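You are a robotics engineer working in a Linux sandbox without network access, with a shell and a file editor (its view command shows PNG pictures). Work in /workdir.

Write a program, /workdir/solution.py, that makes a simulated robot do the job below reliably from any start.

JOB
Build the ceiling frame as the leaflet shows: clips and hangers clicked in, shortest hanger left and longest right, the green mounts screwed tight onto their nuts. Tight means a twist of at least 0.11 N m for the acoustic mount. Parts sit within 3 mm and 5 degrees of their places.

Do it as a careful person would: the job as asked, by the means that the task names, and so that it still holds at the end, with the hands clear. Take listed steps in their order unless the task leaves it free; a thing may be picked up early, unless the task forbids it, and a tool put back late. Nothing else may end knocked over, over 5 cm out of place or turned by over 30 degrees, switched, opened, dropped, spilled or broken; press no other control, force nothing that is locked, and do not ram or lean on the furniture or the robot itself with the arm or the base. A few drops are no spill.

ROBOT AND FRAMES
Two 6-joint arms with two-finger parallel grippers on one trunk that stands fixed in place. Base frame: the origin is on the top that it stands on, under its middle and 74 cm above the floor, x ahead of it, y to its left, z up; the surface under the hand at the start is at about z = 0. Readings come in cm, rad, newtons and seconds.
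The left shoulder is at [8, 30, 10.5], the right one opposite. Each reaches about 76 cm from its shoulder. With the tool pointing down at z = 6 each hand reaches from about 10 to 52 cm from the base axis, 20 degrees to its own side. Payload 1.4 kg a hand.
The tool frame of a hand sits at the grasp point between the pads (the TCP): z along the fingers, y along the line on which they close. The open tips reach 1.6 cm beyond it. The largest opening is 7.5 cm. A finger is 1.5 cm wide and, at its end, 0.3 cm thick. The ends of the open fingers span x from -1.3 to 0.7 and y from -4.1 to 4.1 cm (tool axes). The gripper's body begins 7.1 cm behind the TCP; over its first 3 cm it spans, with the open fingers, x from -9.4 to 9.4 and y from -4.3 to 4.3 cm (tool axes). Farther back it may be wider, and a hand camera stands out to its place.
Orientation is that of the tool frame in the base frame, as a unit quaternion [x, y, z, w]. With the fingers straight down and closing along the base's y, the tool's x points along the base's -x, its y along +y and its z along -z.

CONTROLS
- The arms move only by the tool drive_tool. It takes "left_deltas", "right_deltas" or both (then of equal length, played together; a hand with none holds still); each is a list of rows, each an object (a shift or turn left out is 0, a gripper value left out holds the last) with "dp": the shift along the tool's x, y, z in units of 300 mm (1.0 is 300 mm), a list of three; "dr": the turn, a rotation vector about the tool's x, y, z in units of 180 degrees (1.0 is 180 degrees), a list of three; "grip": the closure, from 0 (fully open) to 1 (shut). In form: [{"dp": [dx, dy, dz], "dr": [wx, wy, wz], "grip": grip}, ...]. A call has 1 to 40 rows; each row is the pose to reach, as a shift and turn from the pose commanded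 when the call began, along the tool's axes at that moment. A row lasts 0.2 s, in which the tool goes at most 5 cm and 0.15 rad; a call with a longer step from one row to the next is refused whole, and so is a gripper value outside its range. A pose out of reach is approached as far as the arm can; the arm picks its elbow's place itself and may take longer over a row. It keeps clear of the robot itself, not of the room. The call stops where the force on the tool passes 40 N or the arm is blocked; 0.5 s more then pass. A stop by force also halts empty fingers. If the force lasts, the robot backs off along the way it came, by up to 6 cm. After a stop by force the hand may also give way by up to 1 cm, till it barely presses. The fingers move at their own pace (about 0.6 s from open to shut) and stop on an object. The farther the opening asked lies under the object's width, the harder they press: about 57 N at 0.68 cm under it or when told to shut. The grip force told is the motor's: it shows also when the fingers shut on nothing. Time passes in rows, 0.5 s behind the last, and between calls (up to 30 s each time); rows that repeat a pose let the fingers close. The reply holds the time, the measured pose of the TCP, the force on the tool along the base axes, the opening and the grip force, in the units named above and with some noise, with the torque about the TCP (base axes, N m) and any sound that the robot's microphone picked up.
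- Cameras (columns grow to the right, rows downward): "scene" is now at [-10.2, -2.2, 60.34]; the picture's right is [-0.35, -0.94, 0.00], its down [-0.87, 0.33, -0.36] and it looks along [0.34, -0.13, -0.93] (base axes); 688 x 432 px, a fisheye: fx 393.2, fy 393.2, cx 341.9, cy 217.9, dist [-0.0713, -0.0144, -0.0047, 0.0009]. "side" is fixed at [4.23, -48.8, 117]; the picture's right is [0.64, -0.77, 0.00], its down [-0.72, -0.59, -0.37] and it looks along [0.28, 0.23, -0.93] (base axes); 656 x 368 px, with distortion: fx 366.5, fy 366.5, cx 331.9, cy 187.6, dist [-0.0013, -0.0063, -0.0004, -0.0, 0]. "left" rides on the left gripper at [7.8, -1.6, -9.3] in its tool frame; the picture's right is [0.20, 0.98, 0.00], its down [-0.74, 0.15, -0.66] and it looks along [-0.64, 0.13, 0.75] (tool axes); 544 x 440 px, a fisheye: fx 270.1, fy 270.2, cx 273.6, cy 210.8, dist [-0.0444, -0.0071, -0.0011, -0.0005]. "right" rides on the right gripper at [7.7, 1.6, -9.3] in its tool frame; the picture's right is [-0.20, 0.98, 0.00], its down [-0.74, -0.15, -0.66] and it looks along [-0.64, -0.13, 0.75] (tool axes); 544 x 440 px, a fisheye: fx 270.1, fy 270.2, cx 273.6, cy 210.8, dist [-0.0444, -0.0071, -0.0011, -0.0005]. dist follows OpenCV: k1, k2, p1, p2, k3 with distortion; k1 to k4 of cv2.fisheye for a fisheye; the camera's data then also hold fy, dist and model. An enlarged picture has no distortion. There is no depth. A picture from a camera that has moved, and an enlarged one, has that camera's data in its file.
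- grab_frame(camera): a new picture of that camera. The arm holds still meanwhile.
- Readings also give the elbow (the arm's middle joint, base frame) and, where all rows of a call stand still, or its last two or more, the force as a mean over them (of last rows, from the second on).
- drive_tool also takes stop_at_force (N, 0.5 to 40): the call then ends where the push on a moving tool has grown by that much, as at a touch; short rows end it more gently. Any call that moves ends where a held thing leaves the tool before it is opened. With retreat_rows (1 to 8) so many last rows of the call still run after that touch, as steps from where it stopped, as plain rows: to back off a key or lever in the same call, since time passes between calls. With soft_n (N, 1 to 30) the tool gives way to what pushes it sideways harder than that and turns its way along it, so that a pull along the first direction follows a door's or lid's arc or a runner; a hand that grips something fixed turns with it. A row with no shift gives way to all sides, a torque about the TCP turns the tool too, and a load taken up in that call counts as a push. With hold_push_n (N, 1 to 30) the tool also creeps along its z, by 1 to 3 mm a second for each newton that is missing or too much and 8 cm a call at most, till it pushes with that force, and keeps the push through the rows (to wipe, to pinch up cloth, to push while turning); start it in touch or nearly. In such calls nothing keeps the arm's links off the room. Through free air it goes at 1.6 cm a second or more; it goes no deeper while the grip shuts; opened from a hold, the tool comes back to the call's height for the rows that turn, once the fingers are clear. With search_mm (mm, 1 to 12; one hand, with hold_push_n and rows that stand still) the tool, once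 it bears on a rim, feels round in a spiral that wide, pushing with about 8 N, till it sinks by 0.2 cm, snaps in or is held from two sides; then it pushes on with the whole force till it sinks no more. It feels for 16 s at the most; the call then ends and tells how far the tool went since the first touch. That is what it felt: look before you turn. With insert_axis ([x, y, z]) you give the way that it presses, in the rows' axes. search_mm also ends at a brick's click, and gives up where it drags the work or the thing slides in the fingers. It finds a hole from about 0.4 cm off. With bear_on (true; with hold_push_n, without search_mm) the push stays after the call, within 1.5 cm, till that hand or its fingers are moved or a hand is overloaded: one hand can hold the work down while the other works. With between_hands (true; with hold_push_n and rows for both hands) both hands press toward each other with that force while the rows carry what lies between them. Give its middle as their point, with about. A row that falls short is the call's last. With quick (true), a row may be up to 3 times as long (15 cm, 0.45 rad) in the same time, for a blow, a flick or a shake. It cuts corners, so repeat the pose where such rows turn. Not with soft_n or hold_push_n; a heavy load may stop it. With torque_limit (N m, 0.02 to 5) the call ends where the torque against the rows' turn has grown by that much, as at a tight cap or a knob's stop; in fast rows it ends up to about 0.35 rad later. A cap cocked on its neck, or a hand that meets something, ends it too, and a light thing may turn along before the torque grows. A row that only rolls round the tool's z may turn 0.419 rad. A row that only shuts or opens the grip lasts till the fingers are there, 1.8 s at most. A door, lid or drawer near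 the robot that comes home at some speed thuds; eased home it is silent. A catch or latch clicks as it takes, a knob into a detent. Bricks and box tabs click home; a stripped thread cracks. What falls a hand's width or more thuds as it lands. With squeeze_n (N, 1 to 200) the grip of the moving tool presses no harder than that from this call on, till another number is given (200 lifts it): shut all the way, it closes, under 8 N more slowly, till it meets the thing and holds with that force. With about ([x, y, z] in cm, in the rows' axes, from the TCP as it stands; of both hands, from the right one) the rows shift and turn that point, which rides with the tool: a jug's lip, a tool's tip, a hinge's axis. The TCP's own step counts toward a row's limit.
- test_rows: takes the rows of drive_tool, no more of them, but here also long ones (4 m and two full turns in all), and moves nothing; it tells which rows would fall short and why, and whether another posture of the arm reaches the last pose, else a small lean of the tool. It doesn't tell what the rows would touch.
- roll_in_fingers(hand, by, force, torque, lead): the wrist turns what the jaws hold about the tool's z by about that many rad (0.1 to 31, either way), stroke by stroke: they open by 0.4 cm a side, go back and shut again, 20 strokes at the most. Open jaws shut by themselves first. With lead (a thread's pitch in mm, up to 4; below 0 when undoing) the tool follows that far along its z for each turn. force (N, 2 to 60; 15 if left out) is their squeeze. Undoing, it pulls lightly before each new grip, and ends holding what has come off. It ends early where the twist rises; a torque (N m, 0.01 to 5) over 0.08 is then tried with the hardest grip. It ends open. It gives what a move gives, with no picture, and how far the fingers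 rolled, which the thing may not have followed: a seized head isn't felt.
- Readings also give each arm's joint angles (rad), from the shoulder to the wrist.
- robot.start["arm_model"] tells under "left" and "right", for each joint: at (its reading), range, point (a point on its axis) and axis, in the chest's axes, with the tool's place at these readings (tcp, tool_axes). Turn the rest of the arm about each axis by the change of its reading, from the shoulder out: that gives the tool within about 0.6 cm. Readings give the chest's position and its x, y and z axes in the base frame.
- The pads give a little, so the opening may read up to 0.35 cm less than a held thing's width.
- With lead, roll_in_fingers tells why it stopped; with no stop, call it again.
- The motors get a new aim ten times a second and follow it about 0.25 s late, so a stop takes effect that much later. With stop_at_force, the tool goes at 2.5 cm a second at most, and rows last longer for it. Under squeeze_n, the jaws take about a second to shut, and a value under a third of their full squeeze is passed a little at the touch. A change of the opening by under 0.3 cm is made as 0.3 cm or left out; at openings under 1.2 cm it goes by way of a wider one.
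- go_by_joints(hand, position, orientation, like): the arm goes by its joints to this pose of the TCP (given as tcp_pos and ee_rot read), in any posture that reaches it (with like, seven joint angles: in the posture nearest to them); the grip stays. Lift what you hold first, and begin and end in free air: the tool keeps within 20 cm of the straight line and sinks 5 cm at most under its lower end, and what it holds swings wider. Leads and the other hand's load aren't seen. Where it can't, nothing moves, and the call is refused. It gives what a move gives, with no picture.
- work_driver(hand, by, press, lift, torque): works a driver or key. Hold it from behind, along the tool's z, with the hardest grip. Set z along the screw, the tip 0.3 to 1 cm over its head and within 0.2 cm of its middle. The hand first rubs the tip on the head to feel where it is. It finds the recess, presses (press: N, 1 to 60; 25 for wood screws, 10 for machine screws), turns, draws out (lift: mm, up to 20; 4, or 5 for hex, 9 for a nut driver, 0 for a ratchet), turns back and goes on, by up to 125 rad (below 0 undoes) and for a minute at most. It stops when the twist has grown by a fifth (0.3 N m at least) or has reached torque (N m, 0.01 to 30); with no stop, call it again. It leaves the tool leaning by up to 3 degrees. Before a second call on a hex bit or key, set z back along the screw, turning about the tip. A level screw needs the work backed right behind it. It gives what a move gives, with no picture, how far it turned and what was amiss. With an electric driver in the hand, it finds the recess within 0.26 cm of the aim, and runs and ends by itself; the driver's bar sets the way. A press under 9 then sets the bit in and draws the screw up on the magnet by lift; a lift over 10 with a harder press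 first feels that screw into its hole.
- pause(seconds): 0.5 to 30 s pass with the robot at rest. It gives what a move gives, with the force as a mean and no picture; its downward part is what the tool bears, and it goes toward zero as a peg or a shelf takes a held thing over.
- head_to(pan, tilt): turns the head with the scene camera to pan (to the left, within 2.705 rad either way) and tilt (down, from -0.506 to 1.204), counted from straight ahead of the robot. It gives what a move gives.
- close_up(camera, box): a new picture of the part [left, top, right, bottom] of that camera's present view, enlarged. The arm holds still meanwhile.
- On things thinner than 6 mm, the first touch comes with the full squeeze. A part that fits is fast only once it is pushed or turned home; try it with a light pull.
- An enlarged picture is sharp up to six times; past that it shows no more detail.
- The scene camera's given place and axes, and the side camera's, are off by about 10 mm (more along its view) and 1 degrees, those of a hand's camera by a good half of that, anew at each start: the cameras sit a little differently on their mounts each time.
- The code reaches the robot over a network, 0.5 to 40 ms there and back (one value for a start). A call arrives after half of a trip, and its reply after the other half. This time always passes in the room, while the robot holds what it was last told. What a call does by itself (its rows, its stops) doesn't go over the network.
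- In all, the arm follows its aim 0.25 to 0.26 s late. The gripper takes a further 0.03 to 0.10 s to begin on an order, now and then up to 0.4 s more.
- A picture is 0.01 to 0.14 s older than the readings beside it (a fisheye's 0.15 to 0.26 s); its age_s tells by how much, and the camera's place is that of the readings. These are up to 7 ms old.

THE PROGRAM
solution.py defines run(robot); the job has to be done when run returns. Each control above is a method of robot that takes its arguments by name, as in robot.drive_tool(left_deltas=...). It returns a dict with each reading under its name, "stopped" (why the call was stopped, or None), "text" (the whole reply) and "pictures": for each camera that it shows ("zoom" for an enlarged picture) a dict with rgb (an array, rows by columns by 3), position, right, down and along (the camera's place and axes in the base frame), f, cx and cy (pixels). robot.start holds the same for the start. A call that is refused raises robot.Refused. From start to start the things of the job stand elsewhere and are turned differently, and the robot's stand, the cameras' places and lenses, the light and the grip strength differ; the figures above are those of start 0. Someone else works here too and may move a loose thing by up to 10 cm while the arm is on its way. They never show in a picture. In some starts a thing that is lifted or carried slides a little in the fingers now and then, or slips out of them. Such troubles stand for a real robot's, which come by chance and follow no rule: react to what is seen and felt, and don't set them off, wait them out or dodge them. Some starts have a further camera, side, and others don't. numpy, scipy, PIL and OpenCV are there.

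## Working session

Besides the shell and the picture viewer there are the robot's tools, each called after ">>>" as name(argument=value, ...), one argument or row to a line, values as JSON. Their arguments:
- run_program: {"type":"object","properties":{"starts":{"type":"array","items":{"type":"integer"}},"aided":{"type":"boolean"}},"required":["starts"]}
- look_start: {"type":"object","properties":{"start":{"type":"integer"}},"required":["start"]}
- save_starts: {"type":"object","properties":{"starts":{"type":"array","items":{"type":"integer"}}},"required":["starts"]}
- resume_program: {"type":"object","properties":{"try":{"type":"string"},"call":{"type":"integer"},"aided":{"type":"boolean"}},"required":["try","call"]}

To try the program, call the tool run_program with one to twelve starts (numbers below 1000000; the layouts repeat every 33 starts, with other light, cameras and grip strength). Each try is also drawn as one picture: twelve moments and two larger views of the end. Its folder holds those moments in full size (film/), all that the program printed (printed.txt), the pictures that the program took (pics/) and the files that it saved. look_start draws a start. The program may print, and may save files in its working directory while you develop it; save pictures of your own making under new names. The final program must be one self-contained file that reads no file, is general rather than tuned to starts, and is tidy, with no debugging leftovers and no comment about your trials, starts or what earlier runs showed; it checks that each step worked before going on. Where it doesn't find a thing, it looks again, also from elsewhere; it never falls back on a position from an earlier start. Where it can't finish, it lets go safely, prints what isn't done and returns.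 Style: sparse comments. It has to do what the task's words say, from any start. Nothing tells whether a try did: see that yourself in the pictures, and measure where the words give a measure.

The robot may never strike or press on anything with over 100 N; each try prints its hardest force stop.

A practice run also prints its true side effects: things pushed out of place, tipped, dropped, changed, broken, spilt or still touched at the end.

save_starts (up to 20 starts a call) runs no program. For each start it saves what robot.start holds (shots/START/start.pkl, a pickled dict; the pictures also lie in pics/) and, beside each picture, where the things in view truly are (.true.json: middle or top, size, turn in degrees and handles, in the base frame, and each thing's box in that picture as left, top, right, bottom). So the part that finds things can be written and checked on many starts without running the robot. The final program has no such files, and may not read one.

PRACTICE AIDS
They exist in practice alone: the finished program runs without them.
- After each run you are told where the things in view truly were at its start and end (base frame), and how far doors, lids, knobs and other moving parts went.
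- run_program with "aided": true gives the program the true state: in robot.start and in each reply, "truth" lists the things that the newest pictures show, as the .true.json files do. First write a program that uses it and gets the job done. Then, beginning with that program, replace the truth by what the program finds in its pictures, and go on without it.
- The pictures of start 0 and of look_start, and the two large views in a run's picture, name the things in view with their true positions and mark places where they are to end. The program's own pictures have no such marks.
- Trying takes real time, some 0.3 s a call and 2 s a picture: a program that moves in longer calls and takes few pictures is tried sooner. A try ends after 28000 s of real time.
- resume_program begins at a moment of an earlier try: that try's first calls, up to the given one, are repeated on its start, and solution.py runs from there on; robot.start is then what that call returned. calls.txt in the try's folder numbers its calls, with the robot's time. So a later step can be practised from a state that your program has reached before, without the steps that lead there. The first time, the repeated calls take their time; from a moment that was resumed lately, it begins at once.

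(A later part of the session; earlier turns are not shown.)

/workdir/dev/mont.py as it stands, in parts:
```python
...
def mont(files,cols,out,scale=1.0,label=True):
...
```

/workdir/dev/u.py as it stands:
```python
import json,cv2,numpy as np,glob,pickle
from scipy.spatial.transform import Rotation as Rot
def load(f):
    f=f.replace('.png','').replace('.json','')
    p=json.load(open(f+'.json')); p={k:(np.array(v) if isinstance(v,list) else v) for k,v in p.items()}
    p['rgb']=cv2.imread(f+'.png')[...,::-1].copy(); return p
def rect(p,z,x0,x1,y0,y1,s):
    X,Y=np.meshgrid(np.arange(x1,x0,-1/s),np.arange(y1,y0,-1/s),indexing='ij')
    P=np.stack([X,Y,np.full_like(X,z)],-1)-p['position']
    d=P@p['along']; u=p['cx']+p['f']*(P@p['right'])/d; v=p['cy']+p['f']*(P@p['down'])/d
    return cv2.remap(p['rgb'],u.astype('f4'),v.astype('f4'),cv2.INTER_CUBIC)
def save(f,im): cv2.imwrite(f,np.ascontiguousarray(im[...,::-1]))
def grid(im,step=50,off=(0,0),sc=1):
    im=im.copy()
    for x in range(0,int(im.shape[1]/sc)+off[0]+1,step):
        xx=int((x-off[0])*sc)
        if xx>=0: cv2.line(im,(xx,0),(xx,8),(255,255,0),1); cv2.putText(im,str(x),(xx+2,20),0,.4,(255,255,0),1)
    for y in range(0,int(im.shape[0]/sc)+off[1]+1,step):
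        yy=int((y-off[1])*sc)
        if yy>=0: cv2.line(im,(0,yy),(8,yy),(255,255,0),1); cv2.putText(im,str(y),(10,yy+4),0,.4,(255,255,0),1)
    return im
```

View /workdir/out/m.png

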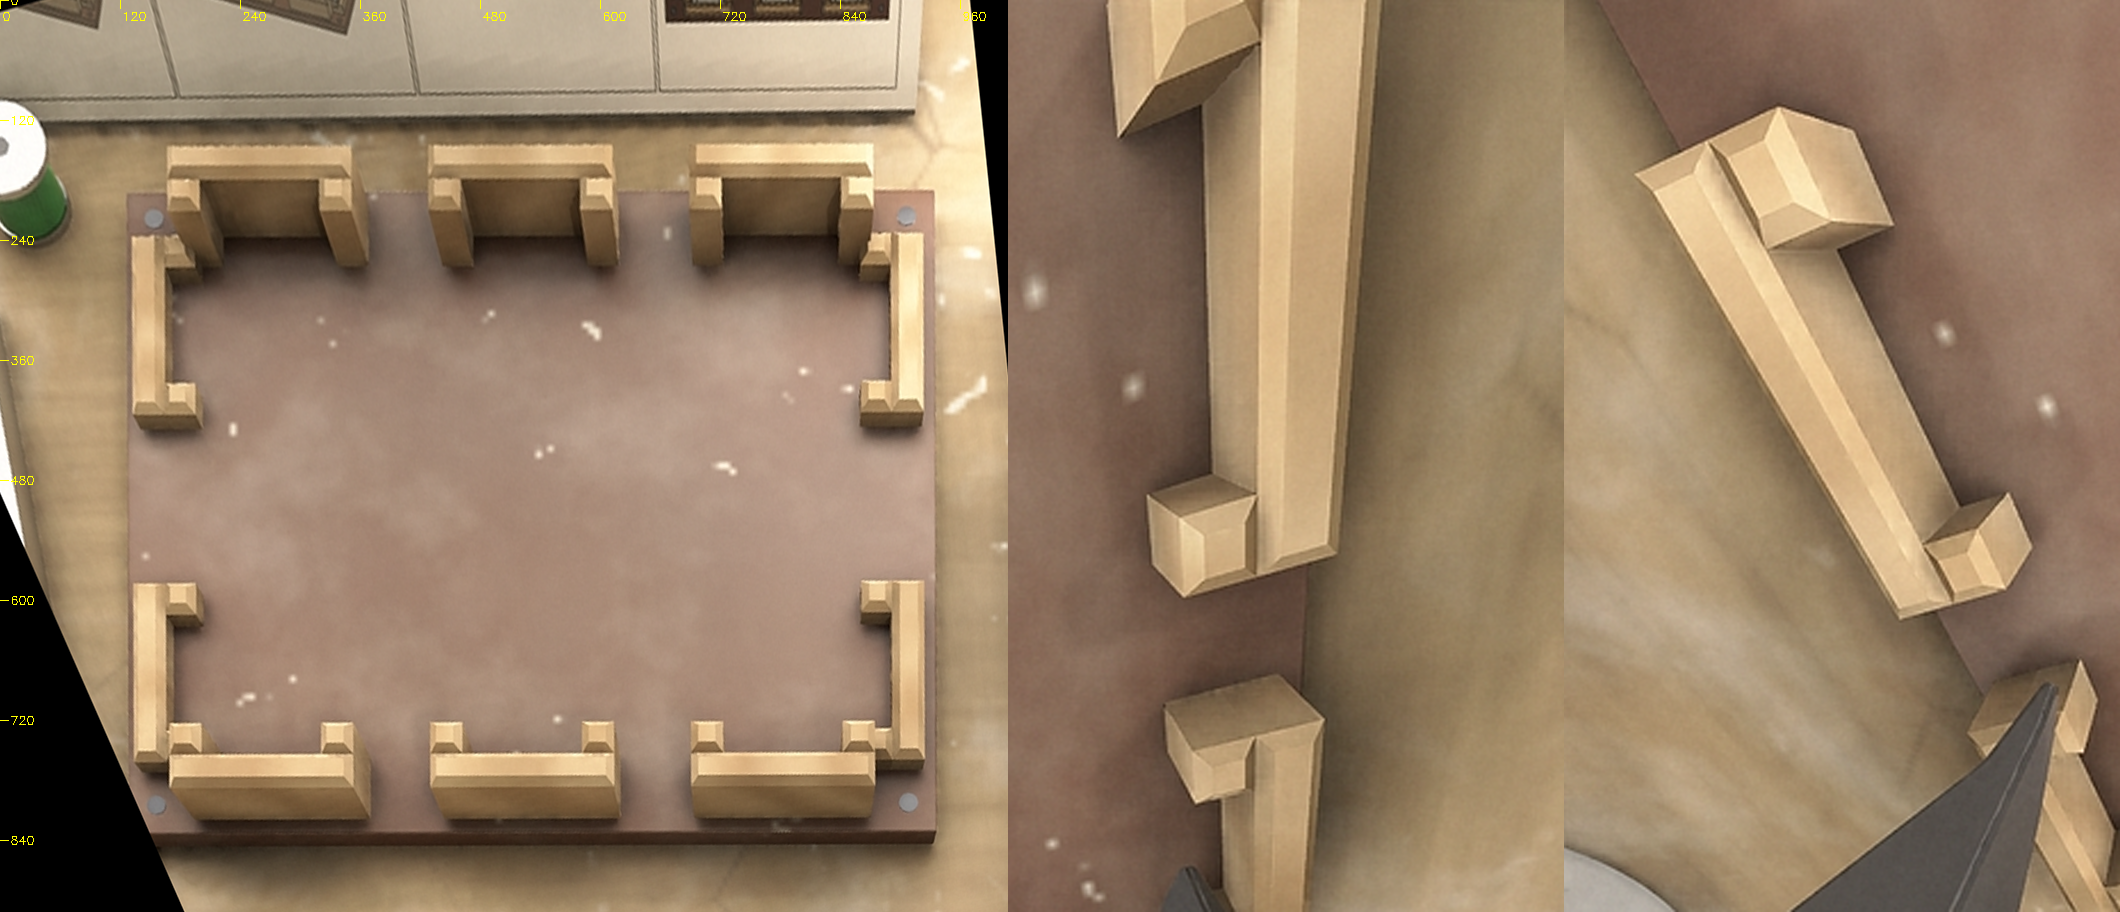

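```bash
cd /workdir; cat > dev/geo0.py <<'E'
import numpy as np, cv2
from scipy.spatial.transform import Rotation as Rot
def pose(p=(0,0,0),R=None):
    T=np.eye(4); T[:3,3]=p
    if R is not None: T[:3,:3]=R
    return T
def rot(axis,deg): return Rot.from_euler(axis,deg,degrees=True).as_matrix()
def inv(T): return pose(-T[:3,:3].T@T[:3,3],T[:3,:3].T)
def apply(T,P): return np.asarray(P)@T[:3,:3].T+T[:3,3]
def twist(x): return pose(x[:3],Rot.from_rotvec(x[3:]).as_matrix())
def untwist(T): return np.r_[T[:3,3],Rot.from_matrix(T[:3,:3]).as_rotvec()]
def rectangle(x0,x1,y0,y1,z,i=0):
    x0,x1=sorted((x0,x1)); y0,y1=sorted((y0,y1))
    return [(x0+i,y0+i,z),(x1-i,y0+i,z),(x1-i,y1-i,z),(x0+i,y1-i,z)]
def box(x0,x1,y0,y1,z0,z1): return np.array([rectangle(x0,x1,y0,y1,z0),rectangle(x0,x1,y0,y1,z1)])
def circle(r,z,n=32,x=0,y=0,ph=0):
    a=np.arange(n)*2*np.pi/n+ph
    return np.stack([x+r*np.cos(a),y+r*np.sin(a),np.full(n,z)],1)
def cyl(r,z0,z1,n=32,x=0,y=0,ph=0): return np.array([circle(r,z0,n,x,y,ph),circle(r,z1,n,x,y,ph)])
class Shape:
    def __init__(s,solids):
        A,B,N1,N2,own,planes,smooth=[],[],[],[],[],[],[]
        for k,S in enumerate(solids):
            S=np.asarray(S,float); m,n,_=S.shape; mid=S.mean((0,1)); Sn=np.roll(S,-1,1)
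            side=np.cross(Sn[1:]-S[:-1],S[1:]-Sn[:-1])
            caps=np.array([np.cross(S[i]-S[i].mean(0),Sn[i]-S[i].mean(0)).sum(0) for i in (0,-1)])
            nor=np.vstack([side.reshape(-1,3),caps]); at=np.vstack([S[:-1].reshape(-1,3),S[0,0],S[-1,0]])
            nor/=np.linalg.norm(nor,axis=1,keepdims=True)
            nor*=np.sign(((at-mid)*nor).sum(1))[:,None]
            planes.append(np.c_[nor,(nor*at).sum(1)])
            side=nor[:-2].reshape(m-1,n,3)
            band=np.concatenate([np.tile(nor[-2],(1,n,1)),side,np.tile(nor[-1],(1,n,1))])
            A+=[S.reshape(-1,3),S[:-1].reshape(-1,3)]; B+=[Sn.reshape(-1,3),S[1:].reshape(-1,3)]
            N1+=[band[:-1].reshape(-1,3),side.reshape(-1,3)]; N2+=[band[1:].reshape(-1,3),np.roll(side,1,1).reshape(-1,3)]
            own+=[k]*(m*n+(m-1)*n)
        s.A,s.B,s.N1,s.N2=map(np.vstack,(A,B,N1,N2)); s.own=np.array(own); s.planes=planes
        s.smooth=(s.N1*s.N2).sum(1)>0.93
        s.solids=solids
    def hides(s,eye,P,eps=0.03):
        D=P-eye; L=np.linalg.norm(D,axis=1); hid=np.zeros(len(P),bool)
        for pl in s.planes:
            a=D@pl[:,:3].T; b=pl[:,3]-pl[:,:3]@eye-0.004
            with np.errstate(divide='ignore',invalid='ignore'): t=b/a
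            t0=np.where(a<0,t,0).max(1); t1=np.where(a>=0,t,1e9).min(1)
            hid|=(t0<t1)&(t0<1-eps/L)
        return hid
    def samples(s,C,f,px=6):
        """edge index and parameter; C = camera in the shape's frame"""
        eye=C[:3,3]; v=eye-(s.A+s.B)/2; d=np.linalg.norm(v,axis=1); v=v/d[:,None]
        c1,c2=(s.N1*v).sum(1),(s.N2*v).sum(1)
        use=np.where(s.smooth,c1*c2<0,np.maximum(c1,c2)>0.05)
        ln=np.linalg.norm(np.cross(s.B-s.A,v),axis=1)*f/d
        n=np.where(use&(ln>2),np.clip(ln/px,1,60),0).astype(int)
        e=np.repeat(np.arange(len(n)),n); t=(np.arange(len(e))-np.repeat(np.cumsum(n)-n,n)+0.5)/n[e]
        return e,t,(c1*c2<0)[e]
    def at(s,e,t): return s.A[e]+t[:,None]*(s.B[e]-s.A[e])
class View:
    def __init__(s,p):
        s.rgb=p['rgb']; s.f=p['f']; s.c=np.array([p['cx'],p['cy']])
        U,_,V=np.linalg.svd(np.stack([p['right'],p['down'],p['along']],1))
        s.T=pose(p['position'],U@V)
        s.log=cv2.GaussianBlur(np.log(s.rgb.astype('f4')+25),(0,0),0.8)
    def px(s,Q): return Q[...,:2]/np.maximum(Q[...,2:],0.1)*s.f+s.c
    def peaks(s,uv,n,R,K=4):
        o=np.arange(-R-1,R+2,dtype='f4'); tg=n[:,::-1]*[1,-1]
        pr=0
        for k in (-2,0,2):
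            g=((uv+k*tg)[:,None]+o[None,:,None]*n[:,None]).astype('f4')
            pr=pr+cv2.remap(s.log,g[...,0],g[...,1],cv2.INTER_LINEAR,borderMode=cv2.BORDER_REPLICATE)/3
        g=np.linalg.norm(pr[:,2:]-pr[:,:-2],axis=2)
        a,b,c=g[:,:-2],g[:,1:-1],g[:,2:]
        st=np.where((b>=a)&(b>c),b,0); off=o[2:-2]+0.5*(a-c)/np.minimum(a-2*b+c,-1e-6)
        i=np.argsort(-st,1)[:,:K]
        return np.take_along_axis(off,i,1),np.take_along_axis(st,i,1)
def visible(view,shape,T,px=6,mask=None):
    C=inv(T); e,t,sil=shape.samples(C,view.f,px); P=shape.at(e,t); Q=apply(T,P); uv=view.px(Q)
    h,w=view.rgb.shape[:2]
    k=(Q[:,2]>1)&(uv[:,0]>3)&(uv[:,0]<w-4)&(uv[:,1]>3)&(uv[:,1]<h-4)
    if mask is not None: k[k]=~mask[uv[k,1].astype(int),uv[k,0].astype(int)]
    k[k]=~shape.hides(C[:3,3],P[k])
    e,t,P,uv=e[k],t[k],P[k],uv[k]
    d=view.px(apply(T,P+1e-3*(shape.B[e]-shape.A[e])))-uv; d/=np.linalg.norm(d,axis=1,keepdims=True)
    return e,t,P,uv,d[:,::-1]*[1,-1]
def assign(off,st,cur,sig):
    w=(st/(st+0.08))**2*np.exp(-0.5*((off-cur[:,None])/sig)**2)
    W=w.sum(1); return (w*off).sum(1)/(W+1e-9),W/(W+0.15)*np.minimum(W*2,1)
def fit(view,shape,T,R=20,mask=None,rounds=3):
    for r in range(rounds):
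        e,t,P,uv,n=visible(view,shape,T,mask=mask)
        off,st=view.peaks(uv,n,R,K=6)
        for sig in np.geomspace(R/2,max(R/8,0.8),8):
            Q=apply(T,P); cur=((view.px(Q)-uv)*n).sum(1); tg,w=assign(off,st,cur,sig)
            g=np.c_[n,-(n*Q[:,:2]).sum(1)/Q[:,2]]*(view.f/Q[:,2:]); c=Q.mean(0)
            J=np.c_[g,np.cross(Q-c,g)]
            x=np.linalg.solve((J.T*w)@J+1e-3*np.eye(6),(J.T*w)@(tg-cur))
            T=pose(c)@twist(x)@pose(-c)@T
        R=max(4,R//2)
    return T,w.mean()
def draw(view,shape,T,mask=None,im=None,sc=1,col=(0,255,0),px=4):
    if im is None: im=cv2.resize(view.rgb,None,fx=sc,fy=sc,interpolation=cv2.INTER_CUBIC)
    e,t,P,uv,n=visible(view,shape,T,px,mask)
    for u in (uv+.5)*sc-.5: im[int(round(u[1])),int(round(u[0]))]=col; im[int(round(u[1])),int(round(u[0]))+(sc>1)]=col
    return im
def cadfit(make,par,free,views,Ts,masks,iters=4,R=6,prior=1e-2):
    par=dict(par); Ts=list(Ts)
    for it in range(iters):
        sh=make(par); ds=[make({**par,k:par[k]+1e-3}) for k in free]; nf=len(free)
        data=[]
        for v,T,m in zip(views,Ts,masks):
            e,t,P,uv,n=visible(v,sh,T,mask=m); off,st=v.peaks(uv,n,R,6)
            data.append((P,np.stack([(d.at(e,t)-P)/1e-3 for d in ds],2),uv,n,off,st))
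        dp=np.zeros(nf)
        for sig in np.geomspace(R/2,0.7,8):
            N=nf+6*len(views); H=np.eye(N)*prior; b=np.zeros(N); cs=[]; sc=[]
            for i,(v,(P,D,uv,n,off,st)) in enumerate(zip(views,data)):
                Q=apply(Ts[i],P+D@dp); cur=((v.px(Q)-uv)*n).sum(1); tg,w=assign(off,st,cur,sig)
                g=np.c_[n,-(n*Q[:,:2]).sum(1)/Q[:,2]]*(v.f/Q[:,2:]); c=Q.mean(0); cs.append(c)
                J=np.c_[np.einsum('ni,nij->nj',g@Ts[i][:3,:3],D),g,np.cross(Q-c,g)]
                ix=np.r_[:nf,nf+6*i:nf+6*i+6]
                H[np.ix_(ix,ix)]+=(J.T*w)@J; b[ix]+=(J.T*w)@(tg-cur); sc.append((w.mean(),np.sqrt((w*(tg-cur)**2).sum()/w.sum())))
            x=np.linalg.solve(H,b); dp+=x[:nf]
            for i in range(len(views)): Ts[i]=pose(cs[i])@twist(x[nf+6*i:nf+6*i+6])@pose(-cs[i])@Ts[i]
        for k,d in zip(free,dp): par[k]+=d
    return par,Ts,np.round(sc,2)
E
cat > dev/cad_board.py <<'E'
import sys; sys.path.insert(0,'dev')
from u import *; from geo0 import *; from mont import mont
def board(p):
    t=p['t']
    def blk(x0,x1,y0,y1,h): return np.array([rectangle(x0,x1,y0,y1,t),rectangle(x0,x1,y0,y1,t+h-p['ch']),rectangle(x0,x1,y0,y1,t+h,p['ci'])])
    S=[box(-p['bx'],p['bx'],-p['by'],p['by'],0,t)]
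    w=p['w']; g=p['g']; pw=p['pw']
    for s in (1,-1):
        for y in (-p['s'],0,p['s']):
            e=p['e2']
            S+=[blk(s*e,s*(e+w),y-g-pw,y+g+pw,p['h2']),blk(s*e,s*(e-p['pl']),y+g,y+g+pw,p['h2']),blk(s*e,s*(e-p['pl']),y-g,y-g-pw,p['h2'])]
        for x in (-p['a'],p['a']):
            e=p['e1']
            S+=[blk(x-g-pw,x+g+pw,s*e,s*(e+w),p['h1']),blk(x+g,x+g+pw,s*e,s*(e-p['pl']),p['h1']),blk(x-g,x-g-pw,s*e,s*(e-p['pl']),p['h1'])]
        for q in (1,-1): S.append(cyl(p['sr'],t,t+0.02,16,s*p['sx'],q*p['sy']))
    return Shape(S)
par=dict(t=.9,ch=.4,ci=.3,bx=13.4,by=16.9,w=1.25,g=2.42,pw=1.3,s=10.55,e2=11.55,pl=1.2,h2=3.2,a=7.2,e1=15.08,h1=1.4,sr=.4,sx=12.25,sy=15.7)
if __name__=='__main__':
    d='runs/006_start1/pics/'
    v=View(load(d+'093_zoom')); B=pose([56-511/24,34-530.5/24,0.3],rot('z',.2))
    T,s=fit(v,board(par),inv(v.T)@B,R=10); print(s,v.T@T)
    par,(T,),sc=cadfit(board,par,[k for k in par if k!='e1'],[v],[T],[None]); print({k:round(x,3) for k,x in par.items()},sc,v.T@T)
    B=v.T@T
    ims=[draw(v,board(par),T)]
    for n in ['004','008','026','037','040']:
        w=View(load(d+n+'_zoom')); ims.append(draw(w,board(par),inv(w.T)@B))
    mont([i[...,::-1].copy() for i in ims],3,'out/m.png')
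    pickle.dump((par,B),open('out/b.pkl','wb'))
E
python3 dev/cad_board.py
```

```text
0.4344086485226091 [[ 9.99993898e-01 -2.21045565e-03 -2.70511034e-03  3.51037663e+01]
 [ 2.21783994e-03  9.99993815e-01  2.72980834e-03  1.19612624e+01]
 [ 2.69905949e-03 -2.73579119e-03  9.99992615e-01 -4.81545449e-01]
 [ 0.00000000e+00  0.00000000e+00  0.00000000e+00  1.00000000e+00]]
{'t': np.float64(1.117), 'ch': np.float64(0.391), 'ci': np.float64(0.249), 'bx': np.float64(13.536), 'by': np.float64(16.96), 'w': np.float64(1.354), 'g': np.float64(2.409), 'pw': np.float64(1.29), 's': np.float64(10.509), 'e2': np.float64(11.557), 'pl': np.float64(1.262), 'h2': np.float64(2.951), 'a': np.float64(7.201), 'e1': 15.08, 'h1': np.float64(1.152), 'sr': np.float64(0.371), 'sx': np.float64(12.304), 'sy': np.float64(15.814)} [[0.63 0.39]] [[ 9.99993988e-01 -3.32149519e-03  9.95317441e-04  3.50871036e+01]
 [ 3.32121889e-03  9.99994446e-01  2.79123598e-04  1.19628765e+01]
 [-9.96239020e-04 -2.75816253e-04  9.99999466e-01 -4.29742720e-01]
 [ 0.00000000e+00  0.00000000e+00  0.00000000e+00  1.00000000e+00]]
```

View /workdir/out/m.png

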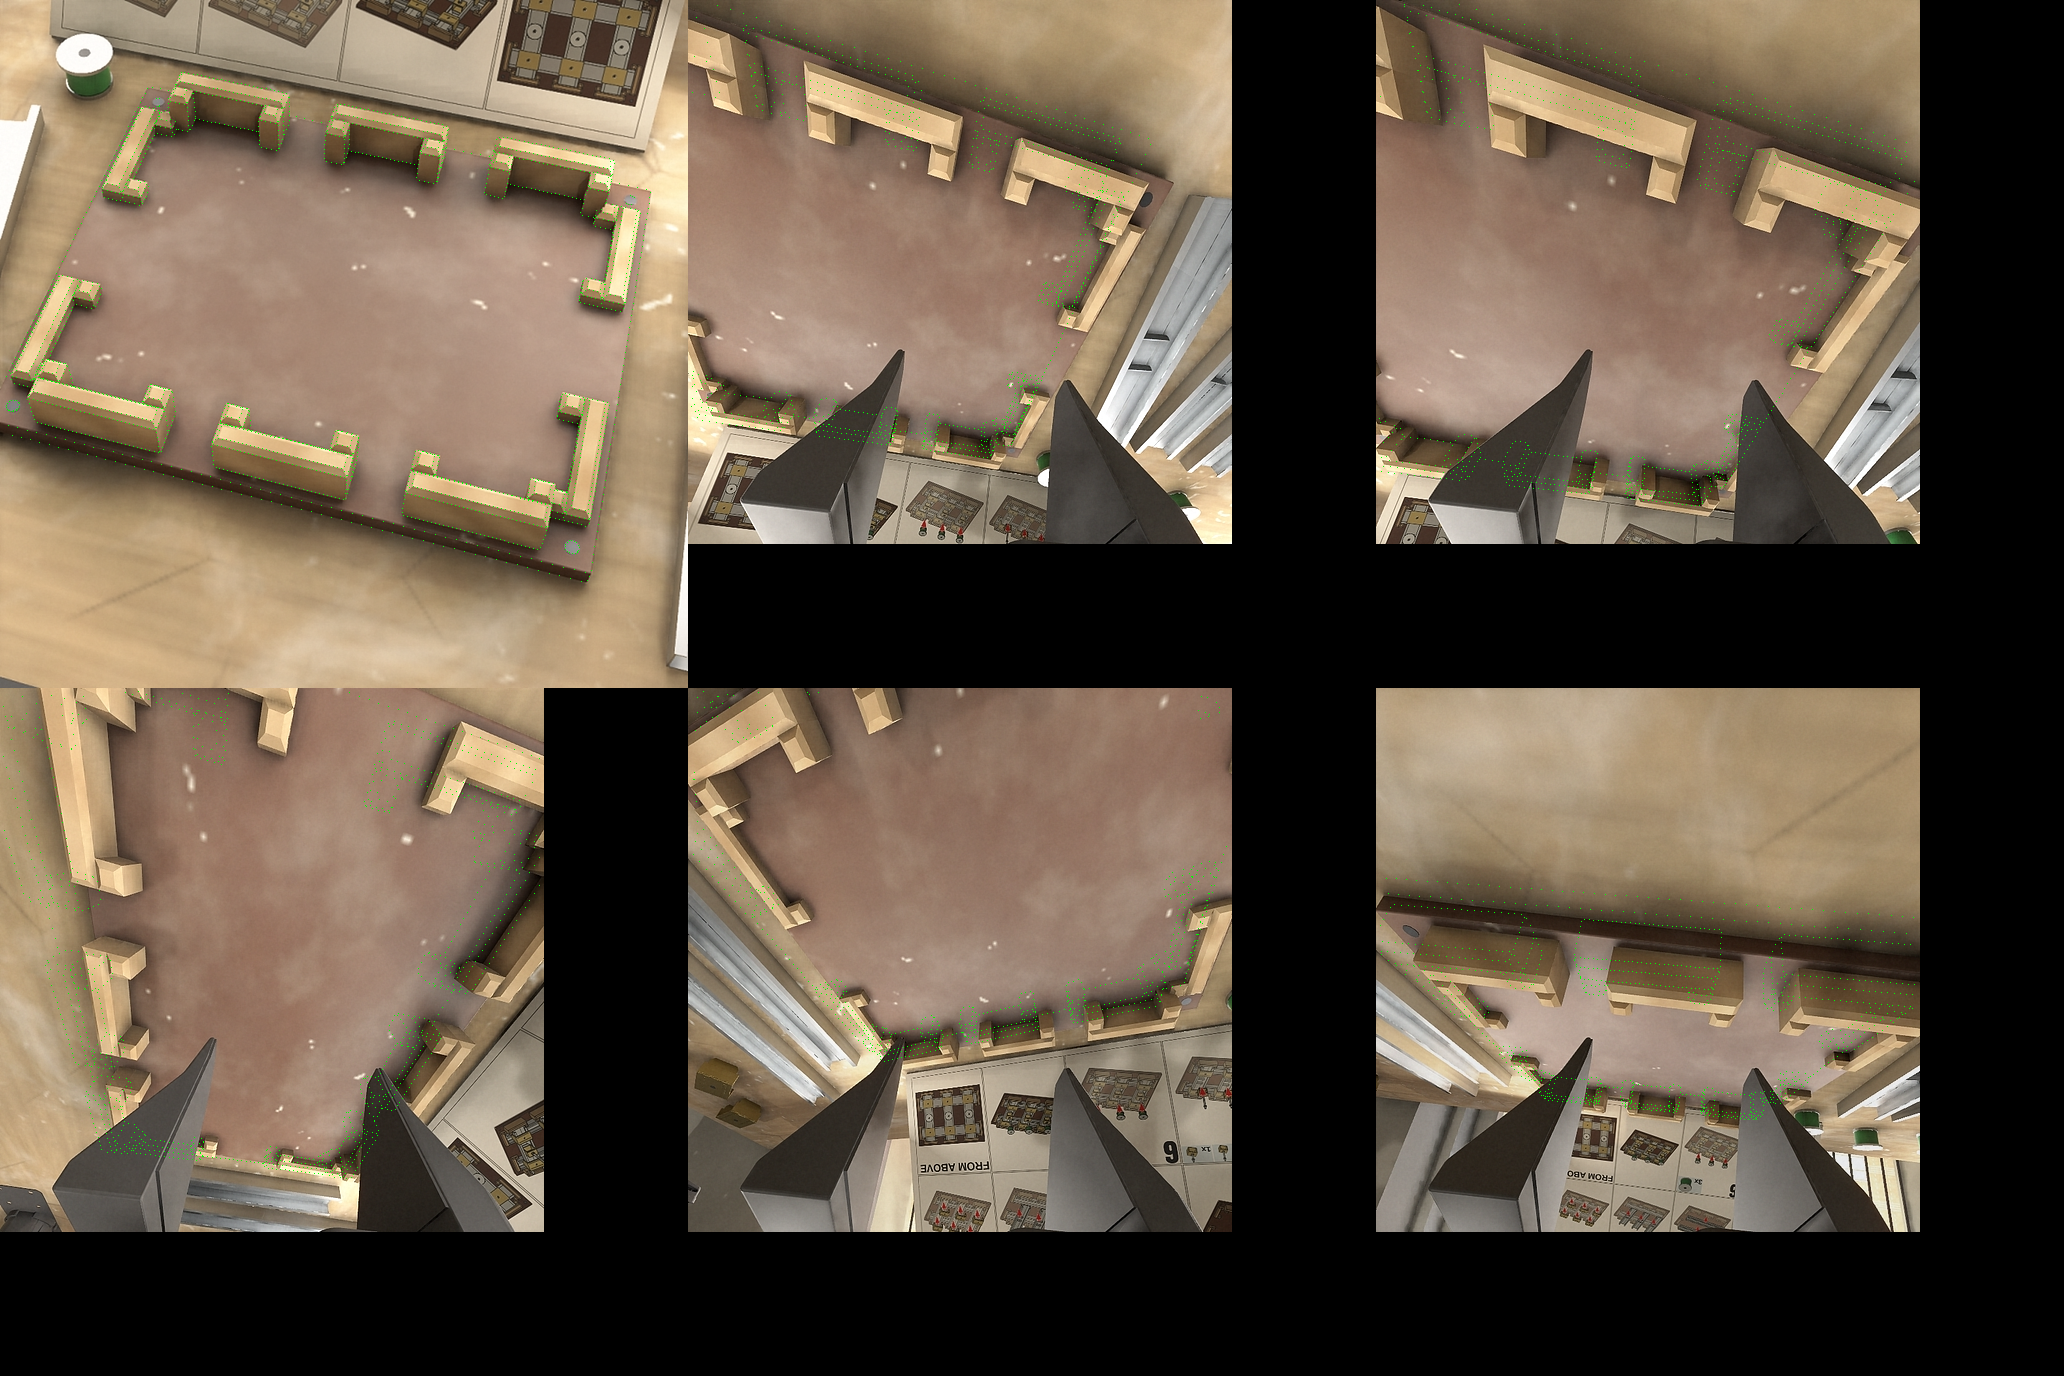

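```bash
cd /workdir; cat >> dev/geo0.py <<'E'
def edge_field(view,mask=None,thr=0.05):
    gx=cv2.Sobel(view.log,cv2.CV_32F,1,0)/4; gy=cv2.Sobel(view.log,cv2.CV_32F,0,1)/4
    a,b,c=(gx*gx).sum(2),(gy*gy).sum(2),(gx*gy).sum(2)
    th=0.5*np.arctan2(2*c,a-b); m=np.sqrt(0.5*(a+b+np.hypot(a-b,2*c)))
    E=cv2.Canny((m*np.cos(th)*1000).astype('i2'),(m*np.sin(th)*1000).astype('i2'),thr*1000,thr*1800,L2gradient=True)>0
    if mask is not None: E&=~mask
    D=[]
    for k in range(12):
        sel=E&(np.abs((th-k*np.pi/12+np.pi/2)%np.pi-np.pi/2)<np.radians(14))
        D.append(cv2.distanceTransform((~sel).astype('u1'),cv2.DIST_L2,3))
    return np.array(D)
def search(view,shape,T,cov,mask=None,n=3000,keep=4,seed=0):
    """cov: 6x6 of twist in camera frame"""
    rng=np.random.default_rng(seed); D=edge_field(view,mask); h,w=D.shape[1:]
    e,t,P,uv,nn=visible(view,shape,T,mask=None)
    i=rng.permutation(len(P))[:250]; Q=apply(T,P[i]); bins=np.round(np.arctan2(nn[i,1],nn[i,0])/np.pi*12).astype(int)%12
    L=np.linalg.cholesky(cov)
    def score(X,tau):
        x=X@L.T; Rm=Rot.from_rotvec(x[:,3:]).as_matrix()
        u=np.round(view.px(np.einsum('kij,nj->kni',Rm,Q)+x[:,None,:3])).astype(int)
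        ins=(u[...,0]>=0)&(u[...,0]<w)&(u[...,1]>=0)&(u[...,1]<h); U,V=np.clip(u[...,0],0,w-1),np.clip(u[...,1],0,h-1)
        if mask is not None: ins&=~mask[V,U]
        s=np.where(ins,np.exp(-D[bins,V,U]/tau),0.3)
        return s.mean(1)-0.002*(X*X).sum(1)
    X=rng.normal(size=(n,6))
    for tau,sg,k in ((8,.4,100),(6,.25,60),(4,.15,40),(3,.08,30),(2,.04,20)):
        X=X[np.argsort(-score(X,tau))[:k]]
        X=np.vstack([X,np.repeat(X,n//2//k,0)+rng.normal(size=(n//2//k*k,6))*sg])
    X=X[np.argsort(-score(X,2))[:1]]
    return twist(X[0]@L.T)@T
def finger_mask(view):
    g=cv2.GaussianBlur(view.rgb,(0,0),1.5).astype('f4'); m=(g.max(2)-g.min(2)<0.2*g.max(2)+3)
    return cv2.dilate(cv2.morphologyEx(m.astype('u1'),cv2.MORPH_OPEN,np.ones((5,5))),np.ones((7,7)))>0
E
cat > dev/cad_board2.py <<'E'
import sys,time; sys.path.insert(0,'dev')
from cad_board import *
par,B=pickle.load(open('out/b.pkl','rb')); sh=board(par)
d='runs/006_start1/pics/'; names='093 004 008 011 015 018 022 026 029 033 037 040 086 089'.split()
views=[View(load(d+n+'_zoom')) for n in names]; Ts=[]; ms=[]
B[2,3]=0
for n,v in zip(names,views):
    t0=time.time(); m=finger_mask(v); best=None
    for seed in range(3):
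        T=search(v,sh,inv(v.T)@B,np.diag([1,1,1,.05,.05,.05])**2,m,seed=seed); T,s=fit(v,sh,T,R=10,mask=m)
        if best is None or s>best[1]: best=(T,s)
    Ts.append(best[0]); ms.append(m); print(n,round(best[1],2),round(time.time()-t0,1))
par,Ts,sc=cadfit(board,par,[k for k in par if k!='e1'],views,Ts,ms); print({k:round(float(x),3) for k,x in par.items()})
np.set_printoptions(precision=2,suppress=True)
for n,v,T,s in zip(names,views,Ts,sc):
    W=v.T@T; print(n,s,W[:3,3],np.degrees(untwist(W)[3:]))
mont([draw(v,board(par),T,m)[...,::-1].copy() for v,T,m in list(zip(views,Ts,ms))[1:13]],4,'out/m.png',0.9)
pickle.dump((par,names,Ts),open('out/b2.pkl','wb'))
E
python3 dev/cad_board2.py
```

```text
093 0.66 1.3
004 0.56 1.0
008 0.54 1.0
011 0.6 1.0
015 0.62 1.0
018 0.6 1.0
022 0.54 1.1
026 0.55 1.1
029 0.61 1.0
033 0.57 1.0
037 0.58 1.0
040 0.6 1.0
086 0.56 1.0
089 0.53 1.0
{'t': 1.2, 'ch': 0.312, 'ci': 0.298, 'bx': 13.486, 'by': 16.991, 'w': 1.344, 'g': 2.409, 'pw': 1.299, 's': 10.516, 'e2': 11.577, 'pl': 1.263, 'h2': 2.911, 'a': 7.209, 'e1': 15.08, 'h1': 1.109, 'sr': 0.371, 'sx': 12.304, 'sy': 15.814}
093 [0.62 0.25] [35.13 11.97 -0.58] [-0.04 -0.06  0.18]
004 [0.61 0.31] [35.8  13.82 -0.45] [ 0.92 -0.72 -2.38]
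008 [0.65 0.25] [35.71 13.66 -0.52] [ 0.86 -0.49 -2.39]
011 [0.62 0.24] [36.22 13.3  -0.17] [ 0.39 -1.46 -2.65]
015 [0.63 0.27] [35.73 14.12 -0.55] [ 0.94 -0.79 -2.16]
018 [0.64 0.26] [34.66 12.94 -0.48] [ 0.51  0.01 -2.13]
022 [0.64 0.21] [34.74 12.9  -0.44] [ 0.58 -0.09 -2.45]
026 [0.59 0.25] [37.28 12.64 -0.27] [-0.3  -1.64 -2.36]
029 [0.63 0.24] [37.55 12.33 -0.31] [-0.67 -1.96 -2.18]
033 [0.64 0.22] [37.37 11.53 -0.18] [-1.19 -1.44 -2.57]
037 [0.61 0.29] [37.22 13.8  -0.26] [ 0.75 -1.61 -1.69]
040 [0.61 0.28] [36.47 13.2   0.22] [ 0.94 -1.09 -1.47]
086 [0.61 0.26] [36.19 13.17  1.37] [1.23 1.24 1.01]
089 [0.61 0.27] [36.3  12.86  1.39] [1.2  0.75 1.03]
```

```bash
cd /workdir; python3 - <<'E'
import sys; sys.path.insert(0,'dev')
from u import *; from mont import mont
def c(f,x,y,w,s): return grid(cv2.resize(load(f)['rgb'][y:y+w,x:x+w],None,fx=s,fy=s,interpolation=cv2.INTER_CUBIC),50,(x,y),s)[...,::-1].copy()
mont([c('runs/005_start1/pics/026_zoom',120,220,320,2),c('runs/005_start1/pics/028_zoom',100,120,400,1.6),c('runs/006_start1/pics/077_zoom',0,0,400,1.6),
 c('runs/006_start1/pics/082_zoom',0,0,544,1.17),c('runs/005_start1/pics/017_zoom',240,240,200,3.2),c('runs/005_start1/pics/023_zoom',190,200,320,2)],3,'out/m.png')
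E
```

```text
(no output)
```

View /workdir/out/m.png

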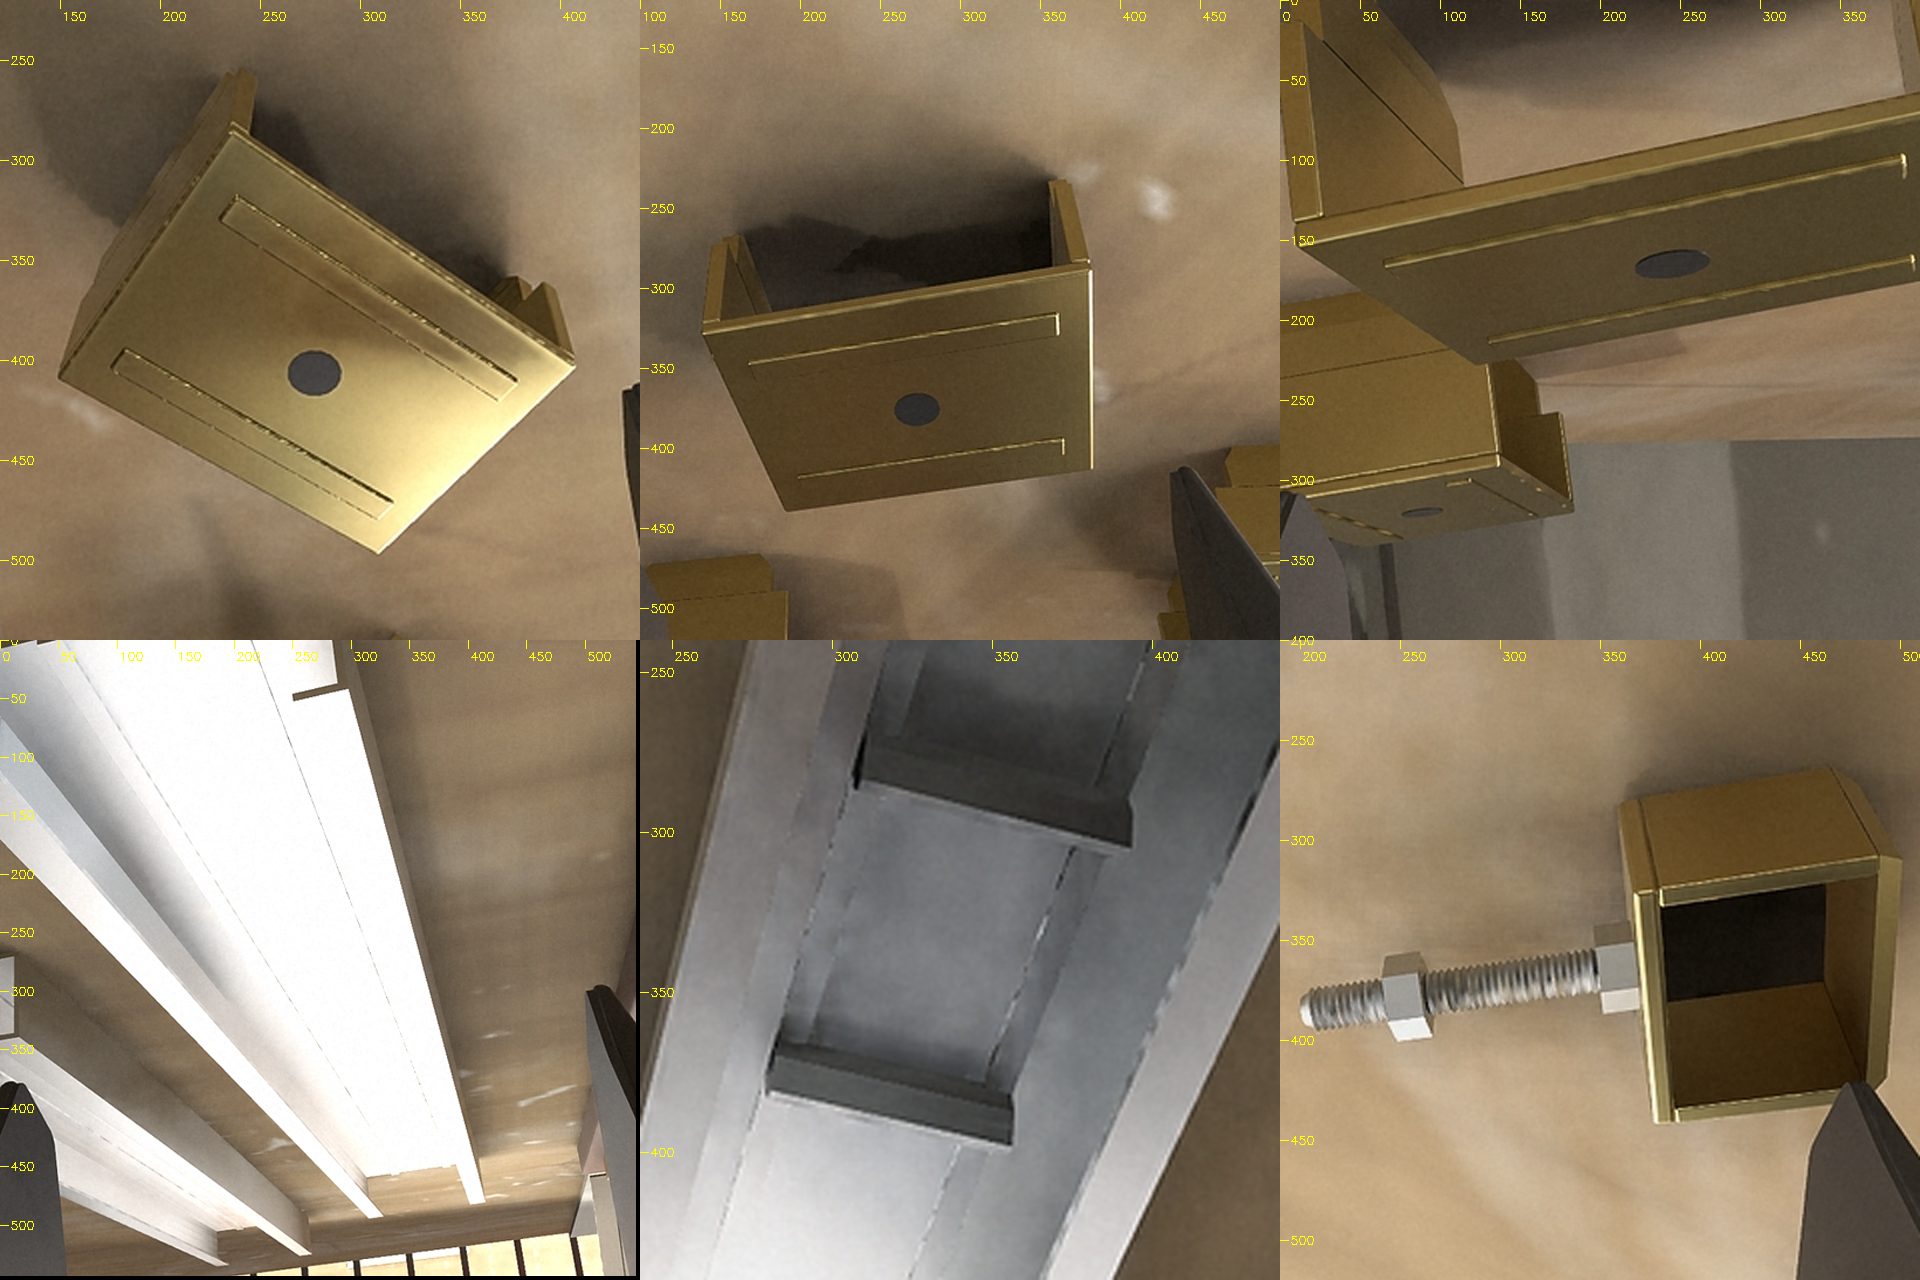

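```bash
cd /workdir; cat > dev/cad_parts.py <<'E'
import sys,time; sys.path.insert(0,'dev')
from u import *; from geo0 import *; from mont import mont
np.set_printoptions(precision=2,suppress=True)
def clip(p):
    H=p['H']; a=2.7; b=p['b']; t=p['t']
    S=[box(-a,a,-b,b,H-p['tt'],H),cyl(p['r'],H,H+.02,16)]
    for s in (1,-1):
        S.append(box(s*(a-t),s*a,-b,b,p['zs'],H-p['tt']))
        S.append(np.array([rectangle(s*(a-t+p['cx']),s*(a-p['cx2']),-p['b3'],p['b3'],0),rectangle(s*(a-t),s*a,-p['b2'],p['b2'],p['zc']),rectangle(s*(a-t),s*a,-p['b2'],p['b2'],p['zs'])]))
    return Shape(S)
def hanger(p):
    L=p['L'];a=p['a'];b=1.7;H=p['H'];t=p['t']
    return Shape([np.array([rectangle(-a,a,-b,b,0,p['ci']),rectangle(-a,a,-b,b,p['tb'])]),box(-a,a,b-t,b,p['tb'],H-p['tt']),box(-a,a,t-b,-b,p['tb'],H-p['tt']),box(-a,a,-b,b,H-p['tt'],H),
      cyl(p['rn'],H,H+p['hn'],6,ph=p['ph']),cyl(p['rn'],L-p['tip']-p['hn'],L-p['tip'],6,ph=p['ph']),np.array([circle(p['r'],H,24),circle(p['r'],L-p['ct'],24),circle(p['rt'],L,24)])])
def mount(p):
    return Shape([cyl(p['r0'],0,p['t0']),cyl(p['r1'],p['t0'],p['H']-p['t1']),cyl(1.9,p['H']-p['t1'],p['H']),cyl(p['r'],p['H'],p['H']+.02,20)])
def chan(p):
    L=p['L']/2;t=p['t'];H=p['H'];w=2.35
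    S=[box(-L,L,-w,w,0,t)]
    for s in (1,-1):
        S+=[box(-L,L,s*(w-t),s*w,t,H-t),box(-L,L,s*p['li'],s*w,H-t,H)]
        if p['L']<25: S.append(np.array([rectangle(s*p['x0'],s*p['x1'],-p['tw'],p['tw'],t),rectangle(s*p['x0'],s*p['x1'],-p['tw'],p['tw'],p['h0']),rectangle(s*p['x2'],s*p['x1'],-p['tw'],p['tw'],p['h1'])]))
    return Shape(S)
def dark(v):
    g=cv2.GaussianBlur(v.rgb,(0,0),1.5).astype('f4'); m=(g.max(2)-g.min(2)<0.2*g.max(2)+3)&(g.max(2)<100)
    n,l,st,_=cv2.connectedComponentsWithStats(m.astype('u1')); return cv2.dilate(np.isin(l,[i for i in range(1,n) if st[i,4]>4000]).astype('u1'),np.ones((7,7)))>0
def go(make,par,free,items,out,cov=(1,1,1,.05,.05,.05)):
    views=[];Ts=[];ms=[]
    for f,W in items:
        v=View(load(f)); m=dark(v); best=None; sh=make(par)
        for seed in range(6):
            T=search(v,sh,inv(v.T)@W,np.diag(cov)**2,m,seed=seed); T,s=fit(v,sh,T,R=10,mask=m)
            if best is None or s>best[1]: best=(T,s)
        views.append(v);Ts.append(best[0]);ms.append(m)
    par,Ts,sc=cadfit(make,par,free,views,Ts,ms,iters=5,R=10,prior=20); print({k:round(float(x),3) for k,x in par.items()})
    for v,T,s in zip(views,Ts,sc): W=v.T@T; print(s,W[:3,3],Rot.from_matrix(W[:3,:3]).as_euler('xyz',degrees=True))
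    return [draw(v,make(par),T,m,px=2)[...,::-1].copy() for v,T,m in zip(views,Ts,ms)]
A='runs/005_start1/pics/%s_zoom';B='runs/006_start1/pics/%s_zoom'
if __name__=='__main__':
    ims=[]
    W=pose([36.3,-28.9,1.0],rot('z',-138)); p=dict(H=3.1,b=2.1,t=.27,tt=.27,r=.3,zs=1.1,b2=1.7,b3=1.3,zc=.5,cx=.05,cx2=.05)
    ims+=go(clip,p,list(p),[(A%'026',W),(A%'028',W),(B%'077',W)],'')
    W=pose([25,62,1.1],rot('z',-46)@rot('y',90))@pose([0,0,-3.75]); p=dict(L=7.5,a=1.3,H=3,t=.2,ci=.25,tb=.3,tt=.3,rn=.577,hn=.5,ph=0.01,tip=1,r=.3,ct=.15,rt=.2)
    ims+=go(hanger,p,list(p),[(A%'023',W),(B%'053',W),(B%'057',W),(B%'061',W)],'')
    p=dict(r0=1.6,t0=.25,r1=1.45,t1=.25,H=2.9,r=.35)
    ims+=go(mount,p,list(p),[(B%'048',pose([49.8,34.4,0]))],'')
    p=dict(L=23,t=.08,H=1.8,li=1.75,x0=1.35,x1=1.65,x2=1.6,h0=.4,h1=.7,tw=1.2)
    ims+=go(chan,p,list(p)[1:],[(A%'017',pose([33,44.5,0])),(B%'045',pose([33.6,36.3,0],rot('z',10))),(A%'006',pose([33.6,36.3,0],rot('z',10)))],'')
    mont(ims,4,'out/m.png')
E
python3 dev/cad_parts.py
```

```text
{'H': 3.072, 'b': 2.124, 't': 0.254, 'tt': 0.203, 'r': 0.362, 'zs': 1.106, 'b2': 1.715, 'b3': 1.272, 'zc': 0.419, 'cx': 0.027, 'cx2': 0.081}
[0.54 0.49] [ 36.78 -29.21   0.78] [  -1.78   -0.34 -137.47]
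[0.62 0.38] [ 36.18 -29.35   0.81] [  -0.67   -0.53 -137.67]
[0.67 0.4 ] [ 35.87 -29.26   0.77] [  -0.31   -0.61 -137.65]
{'L': 7.403, 'a': 1.272, 'H': 3.127, 't': 0.237, 'ci': 0.616, 'tb': 0.421, 'tt': 0.262, 'rn': 0.574, 'hn': 0.496, 'ph': 0.008, 'tip': 0.982, 'r': 0.271, 'ct': 0.022, 'rt': 0.127}
[0.66 0.33] [21.56 66.32  1.35] [159.94  87.89 111.75]
[0.62 0.37] [21.14 66.04  1.35] [170.83  87.86 122.56]
[0.21 0.5 ] [22.39 60.19  4.17] [ -9.56  81.94 -42.21]
[0.6  0.33] [19.84 65.28  1.78] [158.25  86.59 121.73]
{'r0': 1.458, 't0': 0.407, 'r1': 1.455, 't1': 0.303, 'H': 2.986, 'r': 0.41}
[0.68 0.32] [50.06 35.43 -0.19] [ 2.4  -1.06 -1.08]
{'L': 23.0, 't': 0.0, 'H': 2.041, 'li': 1.721, 'x0': 1.166, 'x1': 1.735, 'x2': 1.616, 'h0': 1.377, 'h1': 0.79, 'tw': 1.203}
[0.58 0.4 ] [33.07 45.88 -0.55] [ 3.69  0.58 -1.81]
[0.54 0.29] [34.13 37.71 -0.12] [ 8.91 -1.06  8.65]
[0.59 0.36] [34.44 38.54 -1.69] [18.66 -3.8   6.66]
```

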